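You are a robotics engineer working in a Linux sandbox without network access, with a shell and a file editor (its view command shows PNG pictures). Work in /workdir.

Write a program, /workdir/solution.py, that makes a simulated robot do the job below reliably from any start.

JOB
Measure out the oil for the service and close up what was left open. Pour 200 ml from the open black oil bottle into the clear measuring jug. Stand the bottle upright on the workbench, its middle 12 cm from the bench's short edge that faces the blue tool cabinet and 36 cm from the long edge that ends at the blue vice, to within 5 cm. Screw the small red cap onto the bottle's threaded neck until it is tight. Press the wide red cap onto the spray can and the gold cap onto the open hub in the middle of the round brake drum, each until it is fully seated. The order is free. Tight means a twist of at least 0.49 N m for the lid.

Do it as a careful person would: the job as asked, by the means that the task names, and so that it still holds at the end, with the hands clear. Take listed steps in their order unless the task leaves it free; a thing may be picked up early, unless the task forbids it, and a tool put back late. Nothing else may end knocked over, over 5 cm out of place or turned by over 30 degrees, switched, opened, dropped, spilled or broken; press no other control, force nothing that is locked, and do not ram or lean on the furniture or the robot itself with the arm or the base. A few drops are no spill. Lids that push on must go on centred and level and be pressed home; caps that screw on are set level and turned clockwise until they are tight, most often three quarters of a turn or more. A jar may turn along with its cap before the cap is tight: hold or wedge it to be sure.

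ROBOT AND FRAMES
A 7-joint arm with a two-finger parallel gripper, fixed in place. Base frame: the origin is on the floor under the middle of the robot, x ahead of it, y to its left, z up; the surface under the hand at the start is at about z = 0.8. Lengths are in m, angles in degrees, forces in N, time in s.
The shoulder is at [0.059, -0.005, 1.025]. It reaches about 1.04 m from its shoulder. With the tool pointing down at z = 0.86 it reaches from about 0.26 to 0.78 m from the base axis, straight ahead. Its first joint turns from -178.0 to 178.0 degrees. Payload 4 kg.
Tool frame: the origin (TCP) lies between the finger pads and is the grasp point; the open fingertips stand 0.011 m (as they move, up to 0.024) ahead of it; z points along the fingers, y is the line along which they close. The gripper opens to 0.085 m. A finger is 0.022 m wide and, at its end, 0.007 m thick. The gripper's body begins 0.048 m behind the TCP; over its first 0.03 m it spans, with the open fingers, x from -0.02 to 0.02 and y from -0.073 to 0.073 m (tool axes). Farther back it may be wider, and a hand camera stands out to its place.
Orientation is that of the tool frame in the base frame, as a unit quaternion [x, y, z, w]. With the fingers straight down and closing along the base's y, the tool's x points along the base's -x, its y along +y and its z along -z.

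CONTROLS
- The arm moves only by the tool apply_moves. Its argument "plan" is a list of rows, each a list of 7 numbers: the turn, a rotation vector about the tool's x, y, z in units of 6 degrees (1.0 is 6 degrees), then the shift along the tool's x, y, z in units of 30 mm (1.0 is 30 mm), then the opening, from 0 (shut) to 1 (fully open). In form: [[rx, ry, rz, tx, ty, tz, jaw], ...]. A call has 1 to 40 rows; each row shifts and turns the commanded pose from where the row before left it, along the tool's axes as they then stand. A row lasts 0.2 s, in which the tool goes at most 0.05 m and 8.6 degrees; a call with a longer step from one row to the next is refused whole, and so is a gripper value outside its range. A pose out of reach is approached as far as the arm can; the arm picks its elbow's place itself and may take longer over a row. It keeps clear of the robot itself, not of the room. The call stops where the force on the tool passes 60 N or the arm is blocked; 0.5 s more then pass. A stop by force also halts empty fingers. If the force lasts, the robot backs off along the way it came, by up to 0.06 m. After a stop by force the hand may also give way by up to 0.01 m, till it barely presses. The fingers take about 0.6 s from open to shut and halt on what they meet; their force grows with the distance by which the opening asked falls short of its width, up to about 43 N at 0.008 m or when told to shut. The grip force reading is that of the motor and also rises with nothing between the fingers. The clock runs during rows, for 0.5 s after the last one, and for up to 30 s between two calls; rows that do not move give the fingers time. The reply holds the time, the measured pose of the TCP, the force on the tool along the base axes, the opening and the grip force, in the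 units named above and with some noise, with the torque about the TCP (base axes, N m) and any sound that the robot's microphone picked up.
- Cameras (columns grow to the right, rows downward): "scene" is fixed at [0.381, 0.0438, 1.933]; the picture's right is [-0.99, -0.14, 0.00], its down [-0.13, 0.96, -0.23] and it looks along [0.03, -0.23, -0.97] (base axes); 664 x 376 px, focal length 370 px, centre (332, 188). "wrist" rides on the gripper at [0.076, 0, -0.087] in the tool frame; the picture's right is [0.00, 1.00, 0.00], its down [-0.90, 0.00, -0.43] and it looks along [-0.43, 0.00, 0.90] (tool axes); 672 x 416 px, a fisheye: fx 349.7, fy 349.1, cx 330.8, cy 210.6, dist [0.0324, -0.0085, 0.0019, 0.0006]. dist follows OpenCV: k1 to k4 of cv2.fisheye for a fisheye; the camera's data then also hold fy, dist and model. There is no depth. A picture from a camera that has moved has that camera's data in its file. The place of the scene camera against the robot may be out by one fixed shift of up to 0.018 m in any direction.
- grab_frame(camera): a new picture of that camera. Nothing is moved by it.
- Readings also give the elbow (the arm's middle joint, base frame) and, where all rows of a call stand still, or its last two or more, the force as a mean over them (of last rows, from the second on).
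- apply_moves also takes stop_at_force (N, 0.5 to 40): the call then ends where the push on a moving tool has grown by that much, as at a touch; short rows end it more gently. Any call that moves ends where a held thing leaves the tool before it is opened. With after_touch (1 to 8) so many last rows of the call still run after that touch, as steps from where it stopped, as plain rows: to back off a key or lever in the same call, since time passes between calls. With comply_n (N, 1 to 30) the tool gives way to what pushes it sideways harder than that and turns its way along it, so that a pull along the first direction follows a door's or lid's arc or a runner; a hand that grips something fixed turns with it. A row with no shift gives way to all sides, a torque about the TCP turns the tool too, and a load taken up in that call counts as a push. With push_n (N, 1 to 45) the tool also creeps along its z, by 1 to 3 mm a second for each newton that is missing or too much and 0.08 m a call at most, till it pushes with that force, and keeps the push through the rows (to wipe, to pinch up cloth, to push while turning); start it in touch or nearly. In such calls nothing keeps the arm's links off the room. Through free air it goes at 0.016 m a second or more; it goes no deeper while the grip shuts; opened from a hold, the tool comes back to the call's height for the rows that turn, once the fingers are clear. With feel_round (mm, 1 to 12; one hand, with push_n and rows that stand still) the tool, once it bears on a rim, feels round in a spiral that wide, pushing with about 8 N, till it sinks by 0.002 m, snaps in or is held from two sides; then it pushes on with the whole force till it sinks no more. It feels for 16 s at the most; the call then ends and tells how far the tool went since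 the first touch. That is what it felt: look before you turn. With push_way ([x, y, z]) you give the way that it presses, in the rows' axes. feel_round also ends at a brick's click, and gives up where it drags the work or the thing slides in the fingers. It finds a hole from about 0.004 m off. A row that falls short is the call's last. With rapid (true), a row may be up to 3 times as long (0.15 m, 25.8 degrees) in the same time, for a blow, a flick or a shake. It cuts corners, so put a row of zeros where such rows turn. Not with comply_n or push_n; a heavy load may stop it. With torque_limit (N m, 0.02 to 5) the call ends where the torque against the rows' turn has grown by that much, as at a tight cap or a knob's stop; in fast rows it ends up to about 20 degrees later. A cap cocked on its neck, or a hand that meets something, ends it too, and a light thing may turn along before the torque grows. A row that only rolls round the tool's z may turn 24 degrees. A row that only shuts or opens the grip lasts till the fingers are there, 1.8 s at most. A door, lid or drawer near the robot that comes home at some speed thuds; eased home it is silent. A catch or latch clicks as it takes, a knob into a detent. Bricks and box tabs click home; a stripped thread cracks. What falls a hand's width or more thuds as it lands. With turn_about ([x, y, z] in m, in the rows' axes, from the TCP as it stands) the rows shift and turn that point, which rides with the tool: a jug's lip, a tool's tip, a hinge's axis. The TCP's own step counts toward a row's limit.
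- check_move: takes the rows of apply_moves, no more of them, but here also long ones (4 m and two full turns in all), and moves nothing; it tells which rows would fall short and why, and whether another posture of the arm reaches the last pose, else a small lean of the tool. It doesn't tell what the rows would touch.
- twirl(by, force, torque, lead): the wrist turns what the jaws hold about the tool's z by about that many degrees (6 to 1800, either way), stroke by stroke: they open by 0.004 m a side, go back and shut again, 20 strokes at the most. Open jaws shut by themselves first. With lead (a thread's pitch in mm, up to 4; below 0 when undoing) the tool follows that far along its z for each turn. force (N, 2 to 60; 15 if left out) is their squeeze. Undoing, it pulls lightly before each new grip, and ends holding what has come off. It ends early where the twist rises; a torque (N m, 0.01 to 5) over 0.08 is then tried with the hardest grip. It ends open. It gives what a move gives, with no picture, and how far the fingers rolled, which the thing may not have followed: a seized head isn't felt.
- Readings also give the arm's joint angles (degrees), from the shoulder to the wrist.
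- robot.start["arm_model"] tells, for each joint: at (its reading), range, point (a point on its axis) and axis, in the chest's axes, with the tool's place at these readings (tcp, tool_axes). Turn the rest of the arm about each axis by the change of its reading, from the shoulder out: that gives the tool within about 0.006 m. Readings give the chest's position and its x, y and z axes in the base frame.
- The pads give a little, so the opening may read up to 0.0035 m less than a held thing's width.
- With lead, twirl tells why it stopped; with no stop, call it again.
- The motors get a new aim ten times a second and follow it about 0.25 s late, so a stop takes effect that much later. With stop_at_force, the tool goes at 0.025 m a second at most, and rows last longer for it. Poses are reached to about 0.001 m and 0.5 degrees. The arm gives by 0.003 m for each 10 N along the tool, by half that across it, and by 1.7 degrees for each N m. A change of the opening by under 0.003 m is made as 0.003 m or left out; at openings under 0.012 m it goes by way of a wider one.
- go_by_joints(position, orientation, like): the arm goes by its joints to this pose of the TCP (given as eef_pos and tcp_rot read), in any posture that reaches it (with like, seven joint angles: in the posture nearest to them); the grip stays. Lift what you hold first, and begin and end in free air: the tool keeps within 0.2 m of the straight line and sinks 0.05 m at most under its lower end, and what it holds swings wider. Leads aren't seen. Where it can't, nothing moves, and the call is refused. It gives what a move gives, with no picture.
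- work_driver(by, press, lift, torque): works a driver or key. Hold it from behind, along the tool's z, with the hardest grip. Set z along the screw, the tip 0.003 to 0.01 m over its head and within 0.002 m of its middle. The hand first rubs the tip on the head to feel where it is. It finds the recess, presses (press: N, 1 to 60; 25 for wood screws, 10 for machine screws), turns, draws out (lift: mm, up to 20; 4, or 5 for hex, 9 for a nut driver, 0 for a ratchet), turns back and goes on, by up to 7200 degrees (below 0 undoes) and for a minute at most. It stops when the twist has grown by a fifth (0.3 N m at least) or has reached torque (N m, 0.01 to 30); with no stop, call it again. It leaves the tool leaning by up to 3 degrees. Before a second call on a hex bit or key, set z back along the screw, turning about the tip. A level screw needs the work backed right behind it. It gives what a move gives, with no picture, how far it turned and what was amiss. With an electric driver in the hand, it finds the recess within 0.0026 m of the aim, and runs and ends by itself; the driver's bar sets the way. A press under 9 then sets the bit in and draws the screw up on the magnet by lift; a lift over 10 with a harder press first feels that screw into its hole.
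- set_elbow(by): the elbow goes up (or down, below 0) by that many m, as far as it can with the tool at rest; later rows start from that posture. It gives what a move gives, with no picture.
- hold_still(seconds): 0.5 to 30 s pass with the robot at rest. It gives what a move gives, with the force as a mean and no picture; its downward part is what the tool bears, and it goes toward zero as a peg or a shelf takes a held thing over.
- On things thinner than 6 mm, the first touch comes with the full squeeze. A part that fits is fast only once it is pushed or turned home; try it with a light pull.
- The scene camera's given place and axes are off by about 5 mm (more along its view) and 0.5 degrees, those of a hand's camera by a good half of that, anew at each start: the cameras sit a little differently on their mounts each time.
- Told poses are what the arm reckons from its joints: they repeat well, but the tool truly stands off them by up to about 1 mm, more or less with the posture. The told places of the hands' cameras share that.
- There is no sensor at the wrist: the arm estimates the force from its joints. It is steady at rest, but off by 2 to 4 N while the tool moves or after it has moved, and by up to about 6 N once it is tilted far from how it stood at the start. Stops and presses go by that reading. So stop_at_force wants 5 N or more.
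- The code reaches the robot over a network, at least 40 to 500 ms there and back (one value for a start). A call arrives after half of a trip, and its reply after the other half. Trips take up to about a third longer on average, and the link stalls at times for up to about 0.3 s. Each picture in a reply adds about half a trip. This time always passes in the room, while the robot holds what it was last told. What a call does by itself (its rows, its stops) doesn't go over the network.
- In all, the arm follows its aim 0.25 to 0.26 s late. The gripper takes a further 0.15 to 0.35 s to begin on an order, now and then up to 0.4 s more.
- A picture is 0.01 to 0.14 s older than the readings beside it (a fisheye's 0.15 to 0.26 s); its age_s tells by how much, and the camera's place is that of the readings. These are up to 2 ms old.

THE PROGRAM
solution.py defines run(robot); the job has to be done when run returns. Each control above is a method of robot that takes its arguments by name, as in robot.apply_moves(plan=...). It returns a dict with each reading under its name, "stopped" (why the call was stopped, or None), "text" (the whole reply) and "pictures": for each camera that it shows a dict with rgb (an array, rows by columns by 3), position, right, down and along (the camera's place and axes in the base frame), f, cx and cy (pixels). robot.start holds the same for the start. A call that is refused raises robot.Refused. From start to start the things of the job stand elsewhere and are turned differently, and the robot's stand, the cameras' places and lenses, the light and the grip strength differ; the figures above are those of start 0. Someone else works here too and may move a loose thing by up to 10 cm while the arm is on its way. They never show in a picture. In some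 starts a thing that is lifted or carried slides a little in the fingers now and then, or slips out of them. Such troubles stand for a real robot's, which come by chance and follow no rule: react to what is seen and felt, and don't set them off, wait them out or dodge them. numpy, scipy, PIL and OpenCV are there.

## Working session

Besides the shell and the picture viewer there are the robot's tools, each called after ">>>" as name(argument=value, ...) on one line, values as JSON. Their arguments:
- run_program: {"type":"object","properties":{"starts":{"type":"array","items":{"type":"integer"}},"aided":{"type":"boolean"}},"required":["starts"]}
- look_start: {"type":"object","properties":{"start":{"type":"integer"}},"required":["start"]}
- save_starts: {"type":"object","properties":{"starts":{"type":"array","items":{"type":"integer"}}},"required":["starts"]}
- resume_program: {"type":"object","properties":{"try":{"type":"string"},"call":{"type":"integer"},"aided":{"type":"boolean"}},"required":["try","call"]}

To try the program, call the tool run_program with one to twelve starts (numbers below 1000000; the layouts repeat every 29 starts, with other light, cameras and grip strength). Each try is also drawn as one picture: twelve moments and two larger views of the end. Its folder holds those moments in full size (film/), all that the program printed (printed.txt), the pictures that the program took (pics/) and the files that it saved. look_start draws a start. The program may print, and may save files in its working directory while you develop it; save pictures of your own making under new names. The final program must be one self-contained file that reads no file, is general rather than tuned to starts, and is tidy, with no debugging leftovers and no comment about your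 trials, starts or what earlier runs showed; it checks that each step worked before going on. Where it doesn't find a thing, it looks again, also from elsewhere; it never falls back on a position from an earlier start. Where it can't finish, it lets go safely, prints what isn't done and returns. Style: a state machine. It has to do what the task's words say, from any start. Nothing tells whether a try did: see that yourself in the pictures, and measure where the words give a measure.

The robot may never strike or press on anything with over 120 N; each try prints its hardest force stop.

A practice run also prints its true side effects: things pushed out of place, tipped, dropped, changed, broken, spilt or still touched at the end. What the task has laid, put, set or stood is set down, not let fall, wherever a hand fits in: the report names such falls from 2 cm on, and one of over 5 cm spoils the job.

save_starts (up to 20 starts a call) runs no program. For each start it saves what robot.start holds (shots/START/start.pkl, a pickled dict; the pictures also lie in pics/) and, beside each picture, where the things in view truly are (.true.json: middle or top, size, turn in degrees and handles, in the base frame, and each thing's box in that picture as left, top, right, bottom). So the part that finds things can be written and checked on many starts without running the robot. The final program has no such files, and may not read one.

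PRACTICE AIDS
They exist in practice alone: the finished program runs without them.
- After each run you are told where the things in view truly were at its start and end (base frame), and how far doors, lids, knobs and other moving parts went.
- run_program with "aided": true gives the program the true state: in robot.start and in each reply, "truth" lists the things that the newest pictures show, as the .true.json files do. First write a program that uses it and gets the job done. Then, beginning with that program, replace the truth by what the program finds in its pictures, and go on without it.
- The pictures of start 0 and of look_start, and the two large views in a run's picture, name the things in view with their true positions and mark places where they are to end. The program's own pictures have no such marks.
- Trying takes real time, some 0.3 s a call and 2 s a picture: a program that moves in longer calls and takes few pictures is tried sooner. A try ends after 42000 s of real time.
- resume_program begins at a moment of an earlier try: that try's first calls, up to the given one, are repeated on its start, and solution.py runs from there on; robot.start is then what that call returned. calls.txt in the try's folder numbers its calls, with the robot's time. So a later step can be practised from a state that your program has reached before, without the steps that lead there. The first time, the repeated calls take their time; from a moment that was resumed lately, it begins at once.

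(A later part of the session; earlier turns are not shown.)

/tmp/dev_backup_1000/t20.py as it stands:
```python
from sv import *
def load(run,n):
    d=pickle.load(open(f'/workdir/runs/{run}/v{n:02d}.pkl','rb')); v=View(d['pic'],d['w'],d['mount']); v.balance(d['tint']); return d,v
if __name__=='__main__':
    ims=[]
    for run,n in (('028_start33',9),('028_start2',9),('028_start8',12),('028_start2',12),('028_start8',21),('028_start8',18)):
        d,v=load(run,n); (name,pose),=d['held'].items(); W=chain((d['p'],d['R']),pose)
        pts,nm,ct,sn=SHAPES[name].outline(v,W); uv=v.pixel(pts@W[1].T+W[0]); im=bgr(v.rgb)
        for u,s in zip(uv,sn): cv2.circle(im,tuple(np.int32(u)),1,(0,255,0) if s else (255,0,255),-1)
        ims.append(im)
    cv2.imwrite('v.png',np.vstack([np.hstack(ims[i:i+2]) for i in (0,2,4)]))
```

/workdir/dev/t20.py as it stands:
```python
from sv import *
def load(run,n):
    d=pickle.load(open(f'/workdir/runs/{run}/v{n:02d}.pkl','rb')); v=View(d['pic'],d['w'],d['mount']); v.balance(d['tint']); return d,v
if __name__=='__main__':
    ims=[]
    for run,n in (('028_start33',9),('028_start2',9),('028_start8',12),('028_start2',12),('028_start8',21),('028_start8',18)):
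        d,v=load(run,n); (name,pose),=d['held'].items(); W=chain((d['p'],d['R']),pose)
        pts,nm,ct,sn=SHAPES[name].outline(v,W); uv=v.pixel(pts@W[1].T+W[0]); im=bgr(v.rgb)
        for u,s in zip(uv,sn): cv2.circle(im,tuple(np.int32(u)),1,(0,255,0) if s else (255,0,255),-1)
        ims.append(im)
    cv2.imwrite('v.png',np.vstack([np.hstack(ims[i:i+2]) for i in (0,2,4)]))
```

View /workdir/runs/045_start604/film.png

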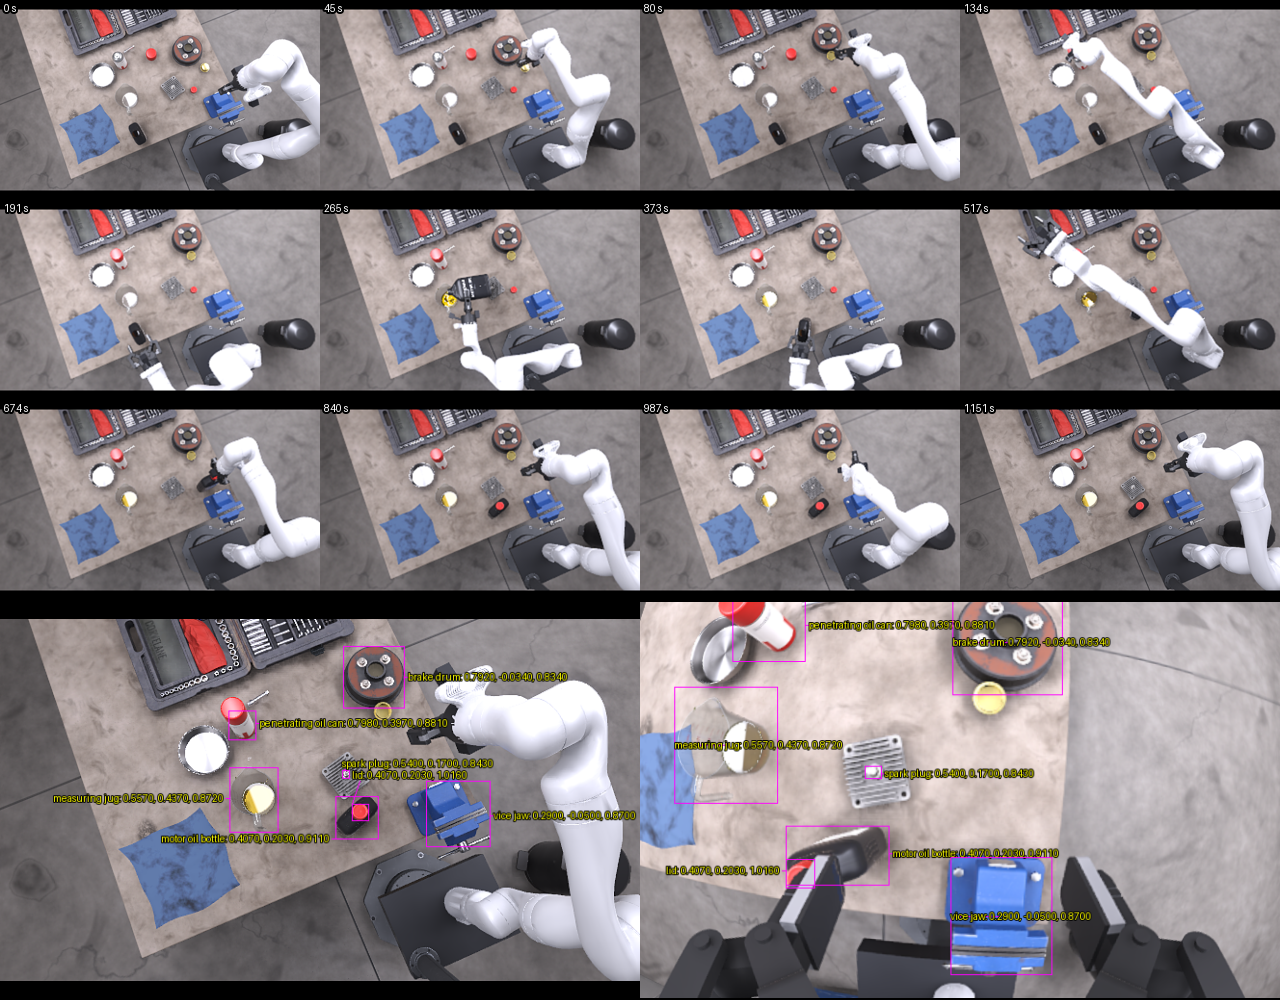

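```bash
cd /workdir; ls runs/045_start604/pics | head -60; sed -n 250,620p runs/045_start604/calls.txt | awk '{printf "%s:%s:%s ", $1,$2,substr($4,1,5)}' | fold -w 200; cat dev/show.py | head -40
```

```text
000_scene.json
000_scene.png
000_wrist.json
000_wrist.png
005_wrist.json
005_wrist.png
009_wrist.json
009_wrist.png
012_wrist.json
012_wrist.png
016_wrist.json
016_wrist.png
019_wrist.json
019_wrist.png
023_wrist.json
023_wrist.png
027_wrist.json
027_wrist.png
031_wrist.json
031_wrist.png
041_wrist.json
041_wrist.png
054_wrist.json
054_wrist.png
063_wrist.json
063_wrist.png
067_wrist.json
067_wrist.png
070_wrist.json
070_wrist.png
074_wrist.json
074_wrist.png
078_wrist.json
078_wrist.png
081_wrist.json
081_wrist.png
085_wrist.json
085_wrist.png
088_wrist.json
088_wrist.png
097_wrist.json
097_wrist.png
110_wrist.json
110_wrist.png
124_wrist.json
124_wrist.png
129_wrist.json
129_wrist.png
134_wrist.json
134_wrist.png
143_wrist.json
143_wrist.png
148_wrist.json
148_wrist.png
151_wrist.json
151_wrist.png
199_wrist.json
199_wrist.png
209_wrist.json
209_wrist.png
250:448.2:hold_ 251:449.6:hold_ 252:451.0:hold_ 253:452.3:hold_ 254:453.7:hold_ 255:455.0:hold_ 256:459.1:apply 257:461.2:go_by 258:463.2:go_by 259:464.4:hold_ 260:464.5:grab_ 261:466.3:apply 262:469.
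4:apply 263:470.9:apply 264:474.2:apply 265:477.7:go_by 266:480.8:go_by 267:483.7:go_by 268:484.9:hold_ 269:485.0:grab_ 270:489.3:go_by 271:493.1:go_by 272:494.3:hold_ 273:494.4:grab_ 274:496.6:go_by 
275:498.3:go_by 276:500.1:go_by 277:501.8:go_by 278:504.1:go_by 279:505.7:go_by 280:507.3:go_by 281:509.0:go_by 282:510.2:hold_ 283:510.6:grab_ 284:512.9:go_by 285:514.9:go_by 286:516.8:go_by 287:518.
9:go_by 288:521.9:go_by 289:524.3:go_by 290:525.5:hold_ 291:525.6:grab_ 292:528.1:go_by 293:531.3:go_by 294:534.5:go_by 295:535.6:hold_ 296:535.7:grab_ 297:538.6:go_by 298:540.3:go_by 299:541.5:hold_ 
300:541.6:grab_ 301:542.6:apply 302:545.8:apply 303:547.9:apply 304:549.4:apply 305:552.6:go_by 306:557.2:go_by 307:558.4:hold_ 308:558.5:grab_ 309:560.0:apply 310:561.0:apply 311:563.1:apply 312:571.
3:apply 313:572.4:hold_ 314:572.6:grab_ 315:575.0:apply 316:576.2:apply 317:577.1:apply 318:583.5:go_by 319:584.6:hold_ 320:584.8:grab_ 321:590.6:go_by 322:593.5:apply 323:595.6:apply 324:600.8:apply 
325:602.0:hold_ 326:602.1:grab_ 327:603.5:hold_ 328:604.7:hold_ 329:604.9:grab_ 330:606.1:apply 331:607.0:apply 332:608.4:apply 333:610.3:apply 334:611.9:apply 335:612.8:apply 336:614.2:apply 337:615.
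6:apply 338:620.2:go_by 339:621.4:hold_ 340:621.5:grab_ 341:624.4:go_by 342:625.6:hold_ 343:625.7:grab_ 344:628.1:go_by 345:629.2:hold_ 346:629.3:grab_ 347:631.0:go_by 348:632.2:hold_ 349:632.3:grab_ 
350:634.8:go_by 351:635.9:hold_ 352:636.0:grab_ 353:637.9:go_by 354:639.0:hold_ 355:639.3:grab_ 356:645.0:go_by 357:646.1:hold_ 358:646.3:grab_ 359:651.8:go_by 360:654.6:apply 361:656.3:apply 362:660.
6:apply 363:661.7:hold_ 364:661.9:grab_ 365:663.2:apply 366:664.2:apply 367:665.3:apply 368:666.3:apply 369:667.3:apply 370:668.4:apply 371:669.4:apply 372:670.5:apply 373:671.5:apply 374:672.5:apply 
375:673.6:apply 376:675.0:apply 377:677.6:apply 378:679.9:apply 379:680.9:apply 380:682.0:apply 381:683.0:apply 382:684.1:apply 383:685.1:apply 384:686.2:apply 385:687.2:apply 386:688.3:apply 387:689.
3:apply 388:690.4:apply 389:691.2:apply 390:692.1:apply 391:693.9:apply 392:699.8:apply 393:700.9:hold_ 394:701.1:grab_ 395:702.2:apply 396:704.2:apply 397:705.7:apply 398:707.3:apply 399:708.2:apply 
400:714.6:go_by 401:715.8:hold_ 402:715.9:grab_ 403:718.1:go_by 404:720.6:go_by 405:721.8:hold_ 406:721.9:grab_ 407:728.1:go_by 408:732.3:go_by 409:733.6:hold_ 410:733.7:grab_ 411:737.8:go_by 412:741.
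2:go_by 413:743.7:go_by 414:744.9:hold_ 415:745.0:grab_ 416:750.0:go_by 417:754.5:go_by 418:755.6:hold_ 419:755.8:grab_ 420:760.5:go_by 421:764.9:go_by 422:766.0:hold_ 423:766.2:grab_ 424:770.5:go_by 
425:774.0:go_by 426:776.5:go_by 427:777.7:hold_ 428:777.8:grab_ 429:782.4:go_by 430:786.6:go_by 431:787.7:hold_ 432:787.9:grab_ 433:792.9:go_by 434:797.3:go_by 435:798.5:hold_ 436:798.6:grab_ 437:803.
4:go_by 438:807.8:go_by 439:808.9:hold_ 440:809.1:grab_ 441:810.5:hold_ 442:811.4:apply 443:812.8:apply 444:815.0:apply 445:819.4:go_by 446:820.5:hold_ 447:820.6:grab_ 448:823.9:go_by 449:825.0:hold_ 
450:825.1:grab_ 451:827.5:go_by 452:828.6:hold_ 453:828.8:grab_ 454:831.1:go_by 455:832.3:hold_ 456:832.4:grab_ 457:835.7:go_by 458:836.8:hold_ 459:836.9:grab_ 460:838.8:go_by 461:840.0:hold_ 462:840.
1:grab_ 463:846.9:go_by 464:848.0:hold_ 465:848.2:grab_ 466:854.4:go_by 467:858.6:go_by 468:859.7:hold_ 469:859.9:grab_ 470:864.4:go_by 471:868.6:go_by 472:869.8:hold_ 473:869.9:grab_ 474:875.0:go_by 
475:879.6:go_by 476:880.7:hold_ 477:880.8:grab_ 478:885.6:go_by 479:890.0:go_by 480:891.2:hold_ 481:891.4:grab_ 482:896.2:go_by 483:900.5:go_by 484:901.6:hold_ 485:901.8:grab_ 486:905.6:go_by 487:910.
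8:go_by 488:912.0:hold_ 489:912.1:grab_ 490:917.1:go_by 491:921.7:go_by 492:922.8:hold_ 493:923.0:grab_ 494:927.7:go_by 495:932.1:go_by 496:933.3:hold_ 497:933.4:grab_ 498:934.8:hold_ 499:935.6:apply 
500:937.1:apply 501:938.5:apply 502:942.9:go_by 503:944.0:hold_ 504:944.1:grab_ 505:947.7:go_by 506:948.9:hold_ 507:949.0:grab_ 508:951.6:go_by 509:952.8:hold_ 510:952.9:grab_ 511:954.5:go_by 512:955.
7:hold_ 513:955.9:grab_ 514:958.4:go_by 515:959.5:hold_ 516:959.6:grab_ 517:961.3:go_by 518:962.5:hold_ 519:962.6:grab_ 520:969.1:go_by 521:970.3:hold_ 522:970.4:grab_ 523:976.5:go_by 524:981.1:go_by 
525:982.2:hold_ 526:982.4:grab_ 527:987.1:go_by 528:991.4:go_by 529:992.6:hold_ 530:992.7:grab_ 531:997.6:go_by 532:1002.0:go_by 533:1003.1:hold_ 534:1003.2:grab_ 535:1007.8:go_by 536:1012.0:go_by 537
:1013.1:hold_ 538:1013.2:grab_ 539:1014.7:hold_ 540:1015.7:apply 541:1017.3:apply 542:1018.7:apply 543:1023.1:go_by 544:1024.2:hold_ 545:1024.4:grab_ 546:1027.8:go_by 547:1028.9:hold_ 548:1029.1:grab_
 549:1031.6:go_by 550:1032.7:hold_ 551:1032.8:grab_ 552:1035.3:go_by 553:1036.4:hold_ 554:1036.6:grab_ 555:1039.8:go_by 556:1040.9:hold_ 557:1041.1:grab_ 558:1042.8:go_by 559:1043.9:hold_ 560:1044.1:g
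rab_ 561:1051.4:go_by 562:1052.7:hold_ 563:1052.8:grab_ 564:1058.8:go_by 565:1063.0:go_by 566:1064.1:hold_ 567:1064.3:grab_ 568:1068.8:go_by 569:1073.0:go_by 570:1074.2:hold_ 571:1074.3:grab_ 572:1079
.3:go_by 573:1083.8:go_by 574:1084.9:hold_ 575:1085.0:grab_ 576:1089.7:go_by 577:1094.2:go_by 578:1095.3:hold_ 579:1095.5:grab_ 580:1100.3:go_by 581:1104.5:go_by 582:1105.7:hold_ 583:1105.8:grab_ 584:
1110.5:go_by 585:1114.7:go_by 586:1115.8:hold_ 587:1116.0:grab_ 588:1117.5:hold_ 589:1118.3:apply 590:1119.8:apply 591:1122.0:apply 592:1126.3:go_by 593:1127.5:hold_ 594:1127.6:grab_ 595:1130.8:go_by 
596:1132.0:hold_ 597:1132.1:grab_ 598:1134.5:go_by 599:1135.7:hold_ 600:1135.8:grab_ 601:1138.2:go_by 602:1139.3:hold_ 603:1139.4:grab_ 604:1141.9:go_by 605:1143.1:hold_ 606:1143.2:grab_ 607:1145.0:go
_by 608:1146.2:hold_ 609:1146.3:grab_ 610:1150.5:apply from t20 import *
ims=[]
for a in sys.argv[1:]:
    run,n=a.split(':'); d,v=load(run,int(n)); im=bgr(v.rgb)
    cv2.putText(im,a,(4,16),0,0.5,(0,255,255),1); ims.append(im)
while len(ims)%2: ims.append(ims[0]*0)
cv2.imwrite('v.png',np.vstack([np.hstack(ims[i:i+2]) for i in range(0,len(ims),2)]))
```

```bash
cd /workdir; cat dev/p6_job.py
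```

```text
# --------------------------------------------------------------------------------------------------------- oil

OIL_WANTED, OIL_NEWTONS_PER_ML = 200, 0.00853
DRY_TILT, STEEPEST = 55, 102
# The millilitres that the bottle keeps at each tilt, with a broad side down.
TILTS = (0, 45, 60, 65, 70, 73, 76, 78, 80, 82, 94, STEEPEST)
KEPT = (949, 940, 913, 890, 852, 817, 765, 717, 648, 564, 84, 0)


class Gauge:
    """Reckons how much oil has run out, by weighing many guesses of the bottle's fill and of the flow."""

    def __init__(self, poured=0.0, left=None):
        """Begins with what is in the jug, and with what an earlier gauge took to be left in the bottle."""
        guesses = np.meshgrid(np.arange(150.0, 940, 3), np.geomspace(8, 26, 9), (0.85, 0.93, 1, 1.08, 1.16))
        self.left, self.briskness, self.scale = (guess.ravel() for guess in guesses)
        self.out = np.full(len(self.left), poured)
        self.misfit = ((self.left - left) / 25) ** 2 if left else 0 * self.left
        self.time, self.rest = 0.0, []

    def excess(self, tilt):
        """What each guess has over the lip's level."""
        return np.maximum(0, self.scale * (self.left - np.interp(tilt, TILTS, KEPT)))

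    def flow(self, tilt):
        return self.briskness * (self.excess(tilt) / 100) ** 1.5

    def advance(self, tilt, time):
        """Lets the oil run at this tilt up to a time."""
        for _ in range(8):
            flowed = self.flow(tilt) * max(0, time - self.time) / 8
            self.out, self.left = self.out + flowed, self.left - flowed / self.scale
        self.time = max(time, self.time)

    def weigh(self, newtons):
        """Takes in a force reading. Only those of one rest can be compared, since any move shifts them."""
        self.rest.append(newtons / OIL_NEWTONS_PER_ML - self.out)

    def misfits(self):
        return self.misfit + (len(self.rest) * np.var(self.rest, 0) / 3.0 ** 2 if self.rest else 0)

    def end_rest(self):
        self.misfit, self.rest = self.misfits(), []

    def weights(self):
        misfits = self.misfits()
        weights = np.exp((misfits.min() - misfits) / 2)
        return weights / weights.sum()

    def poured(self, tilt, ahead):
        """The millilitres that will be in the jug so many seconds ahead."""
        return float(self.weights() @ (self.out + ahead * self.flow(tilt)))

    def head(self, tilt):
        return float(self.weights() @ self.excess(tilt))

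    def remains(self):
        return float(self.weights() @ self.left)

    def tilt_for(self, excess):
        """The tilt at which this much, and hardly more, stands over the lip's level."""
        order = np.argsort(self.left)
        most = self.left[order][np.searchsorted(np.cumsum(self.weights()[order]), 0.97)]
        return float(np.interp(most - excess, KEPT[::-1], TILTS[::-1]))


# --------------------------------------------------------------------------------------------------------- job

# How a thing is held: its width as the jaws read it, the opening asked, the fingers' height over its foot.
Hold = namedtuple("Hold", "width ask low")
HOLDS = {"gold cap": Hold(0.0496, 0, 0.012), "wide cap": Hold(0.0625, 0.056, 0.012),
         "small cap": Hold(0.0393, 0, 0.003), "can": Hold(0.066, 0.06, 0.108), "bottle": Hold(0.033, 0, 0.199)}
SIDE_HOLD, FALLEN_GOLD_HOLD = Hold(0.0552, 0, 0.125), Hold(0.053, 0, 0.012)
# Where the hand can't stand a cap upright: the tilts and the heights over the bench at which it may be left instead.
# The red caps then lie on their sides; the gold one, which can't, topples onto its foot.
HALFWAY = {"wide cap": [(90, 0)], "small cap": [(90, 0)], "gold cap": [(44, 0.018), (48, 0.018), (52, 0.018)]}
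# Each thing that is carried, as balls about its foot.
LOADS = {"gold cap": np.array([[0, 0, 0.015, 0.028]]), "wide cap": np.array([[0, 0, 0.022, 0.036]]),
         "small cap": np.array([[0, 0, 0.011, 0.021]]),
         "can": np.array([[0, 0, z, 0.033] for z in (0.02, 0.055, 0.09, 0.128)]),
         "bottle": np.array([[x, 0, z, 0.029] for x in (-0.032, 0, 0.032) for z in (0.02, 0.052, 0.084, 0.116, 0.148)]
                            + [[0, 0, 0.2, 0.022]])}
KILOGRAMS = {"gold cap": 0.05, "wide cap": 0.01, "small cap": 0.01, "can": 0.3, "bottle": 0.78}
OPEN = 0.085
TIGHT_TORQUE = 0.49
GOAL_FROM_CORNER = np.array([-0.12, -0.36, 0])
WEDGE_FROM_VICE = np.array([-0.092, -0.035, 0])
DUTIES = {"gold cap": "the gold cap is not pressed home on the hub",
          "wide cap": "the wide cap is not pressed home on the spray can",
          "oil": "the oil is not measured out",
          "small cap": "the small cap is not tight on the bottle",
          "bottle": "the bottle does not stand at its place"}
AFTER = {"small cap": "oil", "bottle": "small cap"}
# The failures after which a duty is given up. Those with an empty hand count twice, as they tend to recur.
PATIENCE = 10


def top_grip(name, azimuth, lean):
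    """The tool's pose that holds a round thing from above, about the thing's foot."""
    hold, rot = HOLDS[name], leaning(azimuth, lean)
    edge = 0.011 * min(1, lean / 25)
    height = hold.low + (0.011 - edge) * np.sin(np.radians(lean))
    return height * UP - rot @ [-edge, 0, fingertip(hold.width)], rot


def side_grip(end, pitch):
    """The tool's pose that holds the bottle by its broad faces, coming from one end."""
    return SIDE_HOLD.low * UP - 0.026 * heading(end), leaning(end, 90 - pitch)


def tip_grip(name, tilt, azimuth, lean, width):
    """The tool's pose, about the foot of a fallen cap, that takes it with the very fingertips."""
    rot = turn([0, 1, 0], -tilt) @ leaning(azimuth, lean)
    pinch = 0.008 if name == "gold cap" and tilt > 135 else SHAPES[name].height / 2
    return pinch * UP - (fingertip(width) + 0.011 - SHAPES[name].height / 2) * rot[:, 2], rot


def tipped(jug, way, side, tilt):
    """The bottle's pose when it tips toward the azimuth way, one broad side down, its lip over the jug."""
    rot = turn(UP, way + 90 * side) @ turn([1, 0, 0], side * tilt)
    height = np.interp(tilt, (0, 30, 45, 60, 75, 100), (0.315, 0.285, 0.26, 0.235, 0.21, 0.195))
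    lip = jug + height * UP - np.interp(tilt, (0, 30, 45), (0.11, 0.05, 0.02)) * heading(way)
    return lip - rot @ [0, -side * 0.0165, 0.21], rot


def standing(grip, foot, azimuth):
    """The tool's pose, facing the azimuth, at which a thing in this grip stands upright on a place."""
    return chain((foot, turn(UP, azimuth - facing(grip[1]))), grip)


def as_load(name, pose):
    """A thing's balls in the tool frame, given its pose there."""
    balls = LOADS[name]
    masses = np.full(len(balls), KILOGRAMS[name] / len(balls))
    return np.column_stack([balls[:, :3] @ pose[1].T + pose[0], balls[:, 3], masses])


def ways_to_take(name, pose, grips, back=0.0):
    """Paths down to each grip on a thing and up again, beginning where the fingers are well above it."""
    top, paths = max((part @ pose[1][2]).max() for part in SHAPES[name].parts) + pose[0][2], []
    for grip in grips:
        tool = chain(pose, grip)
        before, lift = backed(tool, back), top - tool[0][2] + 0.06
        paths.append([raised(before, lift), raised(before, lift / 2), before, tool, raised(tool, 0.05)])
    return paths


def ways_down(poses, grip):
    """Paths that bring a thing in this grip down to each pose, and take the empty hand away."""
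    downs = [chain(pose, grip) for pose in poses]
    return [[raised(down, 0.12), raised(down, 0.06), down] + [raised(backed(down, 0.02), by) for by in (0, 0.08, 0.17)]
            for down in downs]


def ways_to_pour(jug, grip):
    """Paths that tip the bottle over the jug, their costs, and for each the first arguments of tipped()."""
    choices = list(product([jug + lift * UP for lift in (0, 0.035, 0.07)], range(0, 360, 10), (1, -1)))
    tilts = np.linspace(0, STEEPEST, 8)
    return ([[chain(tipped(*choice, tilt), grip) for tilt in tilts] for choice in choices],
            [50 * (place - jug)[2] for place, _, _ in choices], choices)


class Job:
    """The state machine. Each state is a method that returns the next state; a Trouble leads to recover."""

    def __init__(self, robot):
        self.robot, self.room = robot, Room()
        self.arm = Arm(robot, self.room)
        self.eye = Eye(robot, self.arm, self.room)
        self.oil, self.oil_left, self.oil_unread = 0.0, None, False
        self.todo, self.duty = list(DUTIES), "survey"
        self.seated = set()
        self.failures, self.moves = Counter(), Counter()
        self.can_stood = self.spout = None

    def run(self):
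        state = self.survey
        while state:
            try:
                state = state()
            except (Trouble, self.robot.Refused, LookupError, ValueError) as trouble:
                print("%s: %s" % (state.__name__, trouble))
                self.failures[self.duty] += 1 if self.eye.held else 2
                state = self.recover if sum(self.failures.values()) < 8 * PATIENCE else None
        for duty in self.todo:
            print("Not done:", DUTIES[duty])

    # States: the course of the job

    def survey(self):
        """Finds the things on the bench, looking again from other places for those that are missed."""
        self.duty = "survey"
        covered = self.seated | {CAPS[name].seat for name in self.seated - {"small cap"}}
        names = [name for name in LOOSE if name not in covered]
        for swing in (0, 12, -12):
            names = self.eye.survey(names, swing + 2 * self.failures["survey"])
            if not names:
                break
        return self.choose

    def choose(self):
        hopeful = [duty for duty in self.todo if self.failures[duty] < PATIENCE]
        ready = [duty for duty in hopeful if AFTER.get(duty) not in hopeful]
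        if not ready:
            return self.finish
        self.duty = min(ready, key=lambda duty: (duty not in self.seated, self.failures[duty]))
        if self.duty in self.seated:
            return self.wedge if self.duty == "small cap" else self.check_cap
        if self.duty == "oil":
            return self.check_oil if self.oil_unread else self.take_bottle
        return self.check_bottle if self.duty == "bottle" else self.take_cap

    def recover(self):
        """Frees the hand of whatever it still holds, and begins anew with a look at the bench."""
        arm = self.arm
        arm.wait()
        name = next(iter(self.eye.held), None)
        if name and arm.grips() and name not in self.seated:
            self.moves["unload"] += 1
            if self.moves["unload"] < 4:
                self.unload(name)
            else:
                arm.touch(raised(arm.pose, -0.5), 7)
        self.moves["unload"] = 0
        self.let_go()
        for _ in range(2):
            arm.rise(0.05)
        return self.survey if self.failures["survey"] < PATIENCE else self.finish

    def finish(self):
        self.arm.rise(0.05)

    # States: the caps

    def take_cap(self):
        name, cap = self.duty, CAPS[self.duty]
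        seat = self.eye.place_of(cap.seat)
        pose = self.eye.look_at(name)
        if name != "small cap" and self.eye.on_seat(name):
            self.seated.add(name)
            return self.check_cap
        if slant(pose) > 1 or self.eye.perched(name):
            return self.fetch_cap
        grips, costs = [], []
        for lean in (0,) if name == "small cap" else (0, 15, 25, 35, 45, 55):
            grip = top_grip(name, 0, lean)
            onward = self.arm.price(self.ways_onto(seat, grip), skip=(cap.seat, name), load=as_load(name, undo(grip)))
            grips += [top_grip(name, azimuth, lean) for azimuth in AROUND]
            costs += [onward + lean / 60] * len(AROUND)
        if min(costs) == np.inf:
            raise Trouble("the hand can't get at the %s" % cap.seat)
        if self.price_of_taking(name, pose, grips, costs) == np.inf:
            return self.take_cap if self.shift_can(name, grips, costs) else self.fetch_cap
        self.arm.sounds = ""
        self.take(name, grips, costs, HOLDS[name])
        return self.set_cap

    def fetch_cap(self):
        """Brings a cap that has fallen over, or stands in an awkward place, to a free place and nearer to upright."""
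        name, eye = self.duty, self.eye
        self.count(name, 14, "the %s does not come to stand upright" % name)
        pose, height, back = eye.things[name], SHAPES[name].height, 0.03 * eye.perched(name)
        ways = [(FALLEN_GOLD_HOLD if name == "gold cap" else HOLDS[name], (0, 180))]
        if tilt_of(pose) == 90 and not back:
            ways.append((Hold(height, height - 0.008, 0), (90, -90)))
        spins = [turn(UP, spin) for spin in (AROUND if back or is_level(pose) else (0,))]
        poses, prices = self.spare_poses(name)
        for hold, azimuths in ways:
            grips, costs, plain = [], [], []
            for azimuth, lean in product(azimuths, (-52, -45, -35, 0, 20, 35, 45, 55, 68)):
                grip = tip_grip(name, slant(pose), azimuth, lean, hold.width)
                onward = self.arm.price(ways_down(poses, grip), prices, skip=(name, "bench"))
                for spin in spins:
                    grips.append(chain((np.zeros(3), spin), grip))
                    costs.append(onward + abs(lean) / 100 + 10 * abs(pose[1][2] @ grips[-1][1][:, 1]))
                    plain.append(grip)
            if self.price_of_taking(name, pose, grips, costs, back) < np.inf:
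                self.hold(name, undo(plain[self.take(name, grips, costs, hold, back)]))
                self.put_down(name, poses, prices)
                return self.take_cap
        raise Trouble("the hand can't get at the %s" % name)

    def set_cap(self):
        arm, eye, name, cap = self.arm, self.eye, self.duty, CAPS[self.duty]
        paths = self.ways_onto(eye.place_of(cap.seat), undo(eye.held[name]))
        path = paths[arm.reach(paths, skip=(cap.seat,))]
        view = self.watch_load(name)
        moved = eye.spot(cap.seat, view)
        if moved is None:
            raise Trouble("the %s is not where it was" % cap.seat)
        if moved > 0.015:
            return self.set_cap
        foot = at(eye.place_of(cap.seat), cap.home)
        home = standing(undo(eye.held[name]), foot, facing(path[2][1]))
        arm.trace([raised(home, cap.rim - cap.home + 0.03)])
        arm.trace([raised(home, cap.rim - cap.home + 0.008)], 0.02)
        arm.touch(raised(home, -0.003), 7)
        if arm.p[2] > home[0][2] + 0.0065:
            arm.press(10, 5, feel_round=6)
        self.check_hold(name, HOLDS[name])
        if arm.p[2] > home[0][2] + 0.0065:
            raise Trouble("the %s does not go onto its seat" % name)
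        self.seated.add(name)
        if name == "small cap":
            return self.run_down
        eye.note(name, (foot, LEVEL))
        arm.press(cap.push, 10)
        self.let_go()
        arm.withdraw(0.08)
        return self.check_cap

    def check_cap(self):
        """A push-on cap is home when it shows on its seat and has been heard to snap."""
< truncated lines 314-449 >
...         paths.append([eye.sighting(jug + 0.04 * UP, rot, (column, 215), p[2])])
                    costs.append(10 * height + 5 * eye.blocked(paths[-1][0], jug + 0.02 * UP, ("jug",)))
        arm.reach(paths, costs, grip[1][2], least=0.02, wanted=0.05)
        view = self.watch_load("bottle")
        moved = eye.spot("jug", view)
        if moved is None:
            raise Trouble("the jug is not where it was")
        if moved > 0.03:
            return self.find_jug
        return self.aim if self.fit_to_pour() else self.stand_bottle

    def aim(self):
        """Brings the lip over the jug, short of the tilt at which oil runs, and looks whether all is still in place."""
        arm, eye = self.arm, self.eye
        grip = undo(eye.held["bottle"])
        paths, costs, choices = ways_to_pour(eye.place_of("jug"), grip)
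        self.spout = choices[arm.reach(paths, costs, grip[1][2], wanted=0.02)]
        self.watch_load("bottle")
        if self.fit_to_pour():
            self.tip(DRY_TILT)
            moved = eye.spot("jug", self.watch_load("bottle"))
            if self.fit_to_pour() and (moved or 0) < 0.012:
                return self.pour
            self.tip(0)
        self.count("aim", 6, "the bottle does not come to hang right over the jug")
        return self.find_jug

    def pour(self):
        """Tips the bottle step by step, and meters the oil by how the load lightens while the arm is at rest."""
        arm, gauge = self.arm, Gauge(self.oil, self.oil_left)
        target, steps = OIL_WANTED - 4, 0
        try:
            self.tip(gauge.tilt_for(min(80, target - self.oil + 30)))
            gauge.advance(0, arm.reply["time"] - 0.1)
            arm.wait()
            while (missing := target - gauge.poured(self.tilt(), 1.4)) > 0 and len(gauge.rest) < 25 and steps < 20:
                was = self.tilt()
                if len(gauge.rest) >= 4 and gauge.head(was) < min(35, 2 * missing):
                    gauge.end_rest()
                    self.tip(max(was + 0.5, gauge.tilt_for(min(125, missing + 30))))
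                    gauge.advance(was, arm.reply["time"] - 0.1)
                    steps += 1
                weight = arm.wait(0.7)[2]
                gauge.advance(self.tilt(), arm.reply["time"] - 0.35)
                gauge.weigh(weight)
        finally:
            gauge.end_rest()
            gauge.advance(self.tilt(), arm.reply["time"] + 0.9)
            self.oil, self.oil_left, self.oil_unread = gauge.poured(0, 0), gauge.remains(), True
            if arm.grips():
                self.tip(0)
        return self.stand_bottle

    def stand_bottle(self):
        self.put_down("bottle", *self.goal_poses())
        return self.choose

    def check_oil(self):
        """Reads how much the jug holds; where its level can't be made out, what was metered has to do."""
        seen = self.eye.oil_in_jug() or self.eye.oil_in_jug()
        self.oil, self.oil_unread = self.oil if seen is None else seen, False
        print("The jug holds %.0f ml, as %s." % (self.oil, "metered" if seen is None else "seen"))
        if self.oil > OIL_WANTED - 8:
            self.todo.remove("oil")
        else:
            self.count("top up", 4, "the oil does not reach its mark")
        return self.choose

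    # Places and ways

    def goal(self):
        return self.eye.corner[0] + self.eye.corner[1] @ GOAL_FROM_CORNER

    def goal_poses(self):
        """Poses of the bottle at and close around its goal, with their costs."""
        choices = [(offset, yaw) for offset in [np.zeros(3), *circle(0.022, 6)] for yaw in AROUND[::2]]
        return ([(self.goal() + offset, self.eye.corner[1] @ turn(UP, yaw)) for offset, yaw in choices],
                [40 * np.linalg.norm(offset) for offset, _ in choices])

    def spare_poses(self, name):
        """Poses at free places, with their costs. Failing better, a cap may be left there with its top to the robot."""
        choices = [(place, yaw, tilt, height) for place in self.eye.free_places() for yaw in AROUND[1::2]
                   for tilt, height in [(0, 0), *HALFWAY.get(name, ())]]
        return ([raised(resting(name, place, tilt, azimuth_of(-place) + yaw), height)
                 for place, yaw, tilt, height in choices],
                [tilt / 90 * (5 + abs(yaw) / 60) + 400 * height for _, yaw, tilt, height in choices])

    def ways_onto(self, seat, grip):
        """Paths that bring the cap onto its seat, each beginning where the seat is in view."""
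        cap, paths = CAPS[self.duty], []
        for azimuth in AROUND:
            home = standing(grip, at(seat, cap.home), azimuth_of(seat) + azimuth)
            over = raised(home, cap.rim - cap.home + 0.03)
            look = self.eye.sighting(at(seat, cap.rim), home[1], (331, 130), over[0][2] + 0.04)
            turns = [rolled(home, by) for by in range(50, 301, 50)] if self.duty == "small cap" else []
            paths.append([look, over, home] + turns)
        return paths

    def taking(self, name):
        """The limits for ways_to_take: the thing and what it rests on are no obstacles, and its weight is lifted."""
        under = (CAPS[name].seat,) if self.eye.perched(name) else ()
        return {"skip": (name, "bench", *under), "load": np.array([[0, 0, 0, 0, KILOGRAMS[name]]]), "laden": (4,)}

    def price_of_taking(self, name, pose, grips, costs, back=0.0):
        return self.arm.price(ways_to_take(name, pose, grips, back), costs, **self.taking(name))

    # Steps that the states share

    def take(self, name, grips, costs, hold, back=0.0, lift=0.05):
        """Grips a thing in the best of several ways (the tool's poses about its foot), lifts it and tells which."""
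        arm, eye = self.arm, self.eye
        tilt = tilt_of(eye.things[name])
        for _ in range(4):
            index = arm.reach(ways_to_take(name, eye.things[name], grips, back), costs, **self.taking(name))
            view = eye.snap()
            moved = eye.spot(name, view)
            if moved is None:
                eye.look_at(name)
            elif not eye.follow_others(name, view) and moved < 0.008:
                break
        else:
            raise Trouble("the %s does not stay in place" % name)
        if tilt_of(eye.things[name]) != tilt:
            raise Trouble("the %s has turned over" % name)
        over, _, before, tool, _ = ways_to_take(name, eye.things[name], [grips[index]], back)[0]
        arm.trace([over])
        eye.handled.add(name)
        met = arm.touch(before, 10) or (back and arm.touch(tool, 10))
        if met and not (eye.perched(name) and np.linalg.norm(arm.p - tool[0]) < 0.008):
            raise Trouble("the hand met something on its way to the %s" % name)
        arm.grip(hold.ask)
        p, rot = chain(undo(arm.pose), eye.things[name])
        self.hold(name, (p - (p + rot @ (grips[index][0][2] * UP))[1] * LEVEL[1], rot))
        self.check_hold(name, hold)
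        arm.trace([raised(arm.pose, lift)], 0.015)
        self.check_hold(name, hold)
        return index

    def shift_can(self, name, grips, costs):
        """Sets the spray can a little aside, if that makes room for the hand at a cap. Tells whether it did."""
        eye = self.eye
        if self.moves["can"] > 2 or "wide cap" in self.seated or apart(eye.place_of("can"), eye.place_of(name)) > 0.2:
            return False
        can = eye.look_at("can")
        if not self.moves["can"]:
            self.can_stood = can[0]
        poses, prices = [(self.can_stood + offset, LEVEL) for offset in circle(0.04, 12)], []
        for pose in poses:
            eye.note("can", pose)
            prices.append(self.price_of_taking(name, eye.things[name], grips, costs))
        eye.note("can", can)
        if min(prices) < np.inf:
            self.shift("can", poses, prices)
        return min(prices) < np.inf

    def shift(self, name, poses, costs):
        """Takes a thing from above, carries it low over the bench and stands it at the best of several poses."""
        arm, start = self.arm, self.eye.things[name]
        if min(costs) == np.inf:
            raise Trouble("there is no better place for the %s" % name)
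        leans = (25, 35, 50) if name == "can" else (0, 20, 35)
        grips = [top_grip(name, azimuth, lean) for lean in leans for azimuth in AROUND]
        self.moves[name] += 1
        self.take(name, grips, np.repeat(leans, len(AROUND)) / 100, HOLDS[name], lift=0.018)
        grip, paths, prices = undo(self.eye.held[name]), [], []
        now = chain(raised(arm.pose, -0.018), self.eye.held[name])
        if apart(now[0], start[0]) > 0.01:
            raise Trouble("the %s was moved" % name)
        for pose, cost in zip(poses, costs):
            for lift in (0.018, 0.05, 0.1, 0.18):
                way = [raised(step, lift) for step in (now, *line(now, pose, count=6))] + [pose, raised(pose, 0.07)]
                paths.append([chain(step, grip) for step in way])
                prices.append(cost + 15 * lift + 3 * apart(now[0], pose[0]) + angle_between(now[1], pose[1]) / 300)
        options = arm.options(paths, prices, ("bench",), here=True, wanted=0.02, least=0.004)
        if not options:
            raise Trouble("no way found to set the %s aside" % name)
        *way, down, clear = paths[options[0][1]]
        arm.trace(way, 0.015, 5)
        self.set_down(name, down)
        arm.trace([clear], 0.02)

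    def count(self, move, most, complaint):
        """Keeps a move from being repeated without end."""
        self.moves[move] += 1
        if self.moves[move] > most:
            raise Trouble(complaint)

    def check_hold(self, name, hold):
        if not self.arm.grips() or abs(self.arm.width - hold.width) > 0.005:
            raise Trouble("the fingers don't hold the %s" % name)

    def hold(self, name, pose):
        self.eye.forget(name)
        self.eye.held = {name: pose}
        self.arm.load = as_load(name, pose)

    def let_go(self):
        self.arm.grip(OPEN)
        self.eye.held, self.eye.dangles, self.arm.load = {}, False, NO_LOAD

    def watch_load(self, name):
        """Looks whether the load has slid in the fingers. Gives the view, with the load masked out."""
        view = self.eye.snap()
        if not self.arm.grips():
            raise Trouble("the %s has left the fingers" % name)
        self.hold(name, self.eye.refit_load(name, view))
        return self.eye.past_load(view)

    def unload(self, name):
        """Sets the load down right below if it hangs low over a vacant place, and else at a free place."""
        arm, eye = self.arm, self.eye
        self.watch_load(name)
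        if not eye.dangles:
            arm.withdraw(0.02)
        pose = chain(arm.pose, eye.held[name])
        rest = settled(name, pose)
        balls = as_load(name, rest)
        vacant = eye.on_bench(rest[0][:2], 0.035) and self.room.gap(balls[:, :3], balls[:, 3], ("bench",)) > 0
        if vacant and pose[0][2] < rest[0][2] + 0.08 and angle_between(pose[1], rest[1]) < 25:
            self.set_down(name, chain(rest, undo(eye.held[name])))
        else:
            arm.rise(0.04)
            self.put_down(name, *self.spare_poses(name))

    def put_down(self, name, poses, costs):
        """Carries the load to the best of several poses, sets it down there and takes the hand away."""
        arm, eye = self.arm, self.eye
        for _ in range(3):
            before = eye.held[name]
            index = arm.reach(ways_down(poses, undo(before)), costs, None if name in CAPS else before[1][:, 2],
                              skip=("bench",), laden=range(3))
            if name in CAPS:
                break
            if not eye.follow_others(name, self.watch_load(name)) and angle_between(before[1], eye.held[name][1]) < 3:
                break
        path = ways_down([poses[index]], undo(eye.held[name]))[0]
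        if 1 < slant(poses[index]) < 89:
            arm.trace([path[2]], 0.02)
            arm.wait()
            eye.note(name, resting(name, poses[index][0], 0, 0))
            self.let_go()
        else:
            self.set_down(name, path[2])
        arm.trace([backed(arm.pose, 0.02), path[-1]], 0.02)

    def set_down(self, name, down):
        """Lowers the load until the bench bears it, and lets go."""
        arm, doubt = self.arm, 0.045 if self.eye.dangles else 0.015
        arm.trace([raised(down, min(arm.p[2] - down[0][2], 0.05))], 0.02)
        if not arm.touch(raised(down, -doubt), 7) or arm.p[2] > down[0][2] + doubt:
            raise Trouble("the %s does not come to stand" % name)
        self.eye.note(name, settled(name, chain(arm.pose, self.eye.held[name])))
        self.let_go()

    def fit_to_pour(self):
        """Whether the fingers are still well on the bottle's flat sides."""
        place = undo(self.eye.held["bottle"])[0]
        return abs(place[0]) < 0.036 and place[2] < SIDE_HOLD.low + 0.016 and self.arm.width > SIDE_HOLD.width - 0.002

    def tilt(self):
        return slant(chain(self.arm.pose, self.eye.held["bottle"]))

    def tip(self, end):
        """Tips the bottle to this tilt, along the way that keeps its lip over the jug."""
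        start, grip = self.tilt(), undo(self.eye.held["bottle"])
        tilts = np.linspace(start, end, 2 + int(abs(end - start) / 5))[1:]
        self.arm.trace([chain(tipped(*self.spout, tilt), grip) for tilt in tilts], 0.045, 8)

    def twist(self, by, **options):
        """Turns the tool clockwise about the vertical and gives the torque against that."""
        self.arm.follow([(self.arm.p, turn(UP, -by) @ self.arm.rot)], 0.004, 0.51 * abs(by), **options)
        return self.arm.reply["torque"][2]

    def tighten(self, snug, vice_axes):
        """Bears down on the bottle, its foot against the vice, and turns its cap. Tells whether that came tight.

        The torque's reading errs anew after every move, so means are compared: in free air, and under load.
        """
        arm, free = self.arm, self.arm.pose
        toward, along, _ = vice_axes.T
        slack = []
        for _ in range(3):
            self.twist(-6)
            slack += [self.twist(2) for _ in range(3)]
        arm.trace([raised((snug[0] - 0.006 * toward, snug[1]), 0.008), raised(snug, 0.004)], 0.004)
        push = float(np.clip(0.55 * arm.reply["grasp_force"], 14, 22))
        arm.press(push, 8)
        cap, lean = arm.p - 0.008 * UP, turn(along, -4)
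        jammed = cap + lean @ (arm.p - cap) + 0.002 * toward - 0.004 * along, lean @ arm.rot
        arm.follow([jammed], 0.004, 2, push_n=push)
        readings, most = [], 0.0
        while len(readings) < 20 and most < TIGHT_TORQUE + 0.22:
            readings.append(self.twist(2, push_n=push) - np.mean(slack))
            most = max(most, sum(readings[-5:]) / 5)
        upright = leaning(facing(arm.rot), 0)
        arm.withdraw(0.012)
        arm.trace([(free[0], upright)], 0.006, 2)
        return most > TIGHT_TORQUE + 0.09


def run(robot):
    Job(robot).run()
```

```bash
cd /workdir; sed -n 310,452p dev/p6_job.py
```

```text
        return self.check_cap

    def check_cap(self):
        """A push-on cap is home when it shows on its seat and has been heard to snap."""
        self.seated.discard(self.duty)
        self.eye.look_at(self.duty)
        if not self.eye.perched(self.duty):
            raise Trouble("the %s has come off its seat" % self.duty)
        self.seated.add(self.duty)
        if "snap" not in self.arm.sounds:
            return self.press_cap
        self.todo.remove(self.duty)
        return self.choose

    def press_cap(self):
        """Presses the cap home from above with the shut fingertips."""
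        arm, name = self.arm, self.duty
        top = self.eye.place_of(name) + SHAPES[name].height * UP
        choices = [(azimuth, lean) for azimuth in AROUND for lean in (0, 15, 25, 35, 45)]
        paths = []
        for azimuth, lean in choices:
            rot = leaning(azimuth, lean)
            tool = top - rot @ [-0.011 * min(1, lean / 10), 0, fingertip(0.01)], rot
            paths.append([raised(tool, 0.06), raised(tool, 0.006), raised(tool, -0.01)])
        path = paths[arm.reach(paths, [lean / 60 for _, lean in choices], skip=(name, CAPS[name].seat))]
        arm.grip(0)
        arm.trace([path[1]], 0.02)
        for force in (15, 25, 35, 45):
            if "snap" not in arm.sounds:
                arm.press(force, 12)
        arm.withdraw(0.06)
        arm.grip(OPEN)
        if "snap" not in arm.sounds:
            raise Trouble("the %s did not snap home" % name)
        return self.check_cap

    def run_down(self):
        """Turns the small cap down its thread, until the bottle goes round with it."""
        arm, eye = self.arm, self.eye
        for _ in range(4):
            before = eye.things["bottle"]
            arm.roll([10] * 29, push_n=CAPS["small cap"].push)
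            view = eye.past_load(eye.snap())
            guesses = [(before[0], turn(UP, yaw)) for yaw in range(0, 180, 20)]
            pose, quality = best_fit(SHAPES["bottle"], [view], guesses, level_spread(0.008, 12))
            if quality < SHAPES["bottle"].sure:
                raise Trouble("the bottle does not show under the hand")
            eye.note("bottle", pose)
            if abs(wrapped(azimuth_of(pose[1][:, 0]) - azimuth_of(before[1][:, 0]), 180)) > 8:
                self.let_go()
                arm.withdraw(0.05)
                return self.wedge
            arm.grip(0.06)
            arm.withdraw(0.0)
            arm.roll([-20] * 14 + [-10])
            arm.grip(0)
        raise Trouble("the small cap does not take the thread")

    def wedge(self):
        """Carries the bottle by its cap to the vice, whose back keeps it from turning, and tightens the cap there."""
        arm, eye = self.arm, self.eye
        start, vice = eye.look_at("bottle"), eye.things["vice"]
        back = (start[0] if apart(start[0], self.goal()) < 0.025 else self.goal()), start[1]
        grips = [raised(top_grip("small cap", end, 0), CAPS["small cap"].home - 0.008) for end in (0, 180)]
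        paths, costs, choices = [], [], []
        for grip in grips:
            for yaw in (90, -90):
                for lift, aside in ((0.022, 0.02), (0.022, 0.035), (0.022, 0.005), (0.05, 0.02), (0.1, 0.02)):
                    end = chain(vice, (WEDGE_FROM_VICE, turn(UP, yaw)))
                    near = end[0] + vice[1] @ [-aside, 0, 0], end[1]
                    far = near[0] + vice[1] @ [0, -0.07, 0], end[1]
                    way = [start, *line(start, far, count=5), *line(far, near, count=2), *line(near, far, count=2),
                           *line(far, back, count=5)]
                    way = [chain(raised(pose, lift), grip) for pose in way]
                    paths.append([raised(way[0], 0.03), *way[:8], rolled(way[7], 50), *way[7:]])
                    costs.append(20 * lift)
                    choices.append((grip, chain(end, grip)))
        index = arm.reach(paths, costs, skip=("bottle", "bench"), load=as_load("bottle", undo(grips[0])),
                          laden=set(range(1, 18)) - {9}, wanted=0.015, least=0.002)
        path, (grip, snug) = paths[index], choices[index]
        if arm.touch(chain(start, grip), 10):
            raise Trouble("the hand met something on its way to the small cap")
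        arm.grip(0)
        self.hold("bottle", undo(grip))
        self.check_hold("small cap", HOLDS["small cap"])
        arm.trace(path[1:9], 0.015, 5)
        self.watch_load("bottle")
        if np.linalg.norm(eye.held["bottle"][0] - undo(grip)[0]) > 0.008:
            raise Trouble("the bottle has slid in the fingers")
        tight = self.tighten(snug, vice[1])
        self.hold("bottle", rolled(eye.held["bottle"], facing(path[8][1]) - facing(arm.rot)))
        arm.trace([(path[12][0], arm.rot), *path[12:]], 0.012, 4)
        self.watch_load("bottle")
        self.set_down("bottle", standing(undo(eye.held["bottle"]), back[0], facing(arm.rot)))
        arm.withdraw(0.08)
        if not tight:
            raise Trouble("the small cap did not come tight")
        self.todo.remove("small cap")
        return self.choose

    # States: the bottle and the oil

    def check_bottle(self):
        if apart(self.eye.look_at("bottle")[0], self.goal()) > 0.038:
            return self.take_bottle
        self.todo.remove("bottle")
        return self.choose

    def take_bottle(self):
        self.count("take " + self.duty, 14, "the bottle has been taken up too often")
        bottle = self.eye.look_at("bottle")
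        poses, prices = self.goal_poses()
        grips, costs = [], []
        for pitch in (12, 20, 28, 36):
            grip = side_grip(0, pitch)
            load = as_load("bottle", undo(grip))
            onward = self.arm.price(ways_down(poses, grip), prices, skip=("bottle", "bench"), load=load, laden=range(3))
            if self.duty == "oil":
                pours = ways_to_pour(self.eye.place_of("jug"), grip)[:2]
                onward += self.arm.price(*pours, skip=("bottle",), load=load, wanted=0.02)
            grips += [grip, side_grip(180, pitch)]
            costs += [onward + abs(pitch - 22) / 40] * 2
        if self.price_of_taking("bottle", bottle, grips, costs, 0.02) == np.inf and self.moves["bottle"] < 3:
            poses = [(bottle[0] + share * (self.goal() - bottle[0]), bottle[1] @ turn(UP, yaw))
                     for share in (0.4, 1) for yaw in range(-90, 91, 30)]
            self.shift("bottle", poses, [self.price_of_taking("bottle", pose, grips, costs, 0.02) for pose in poses])
            return self.take_bottle
        self.take("bottle", grips, costs, SIDE_HOLD, 0.02)
        return self.find_jug if self.duty == "oil" else self.stand_bottle

    def find_jug(self):
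        """With the bottle upright in the hand, looks where the jug stands."""
        arm, eye = self.arm, self.eye
        grip, jug = undo(eye.held["bottle"]), eye.place_of("jug")
        paths, costs = [], []
        for azimuth in AROUND:
            for height in (0.05, 0.11, 0.17):
                for column in (125, 537):
                    p, rot = standing(grip, at(jug, height), azimuth)
                    paths.append([eye.sighting(jug + 0.04 * UP, rot, (column, 215), p[2])])
                    costs.append(10 * height + 5 * eye.blocked(paths[-1][0], jug + 0.02 * UP, ("jug",)))
        arm.reach(paths, costs, grip[1][2], least=0.02, wanted=0.05)
        view = self.watch_load("bottle")
```

```bash
cd /workdir; cat > dev/grid.py <<'EOF'
import sys,cv2,numpy as np
run=sys.argv[1]; ims=[]
for n in sys.argv[2:]:
    im=cv2.imread('/workdir/runs/%s/pics/%03d_wrist.png'%(run,int(n))); cv2.putText(im,n,(4,16),0,0.5,(0,255,255),1); ims.append(im)
while len(ims)%2: ims.append(ims[0]*0)
cv2.imwrite('/workdir/dev/v.png',np.vstack([np.hstack(ims[i:i+2]) for i in range(0,len(ims),2)]))
EOF
python3 dev/grid.py 045_start604 27 31 41 54 63 67; cat runs/045_start604/pics/041_wrist.json; cat runs/045_start604/pics/054_wrist.json
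```

```text
{"position": [0.7609, -0.0045, 1.0578], "right": [-0.0095, -1.0, 0.0022], "down": [-0.9037, 0.0095, 0.428], "along": [-0.428, 0.0021, -0.9039], "f": 349.7, "cx": 330.8, "cy": 210.6, "fy": 349.1, "dist": [0.0324, -0.0085, 0.0019, 0.0006], "model": "fisheye", "age_s": 0.233}{"position": [0.6074, -0.0036, 1.1852], "right": [-0.0097, -1.0, 0.0016], "down": [-0.9792, 0.0091, -0.2026], "along": [0.2026, -0.0035, -0.9792], "f": 349.7, "cx": 330.8, "cy": 210.6, "fy": 349.1, "dist": [0.0324, -0.0085, 0.0019, 0.0006], "model": "fisheye", "age_s": 0.24}
```

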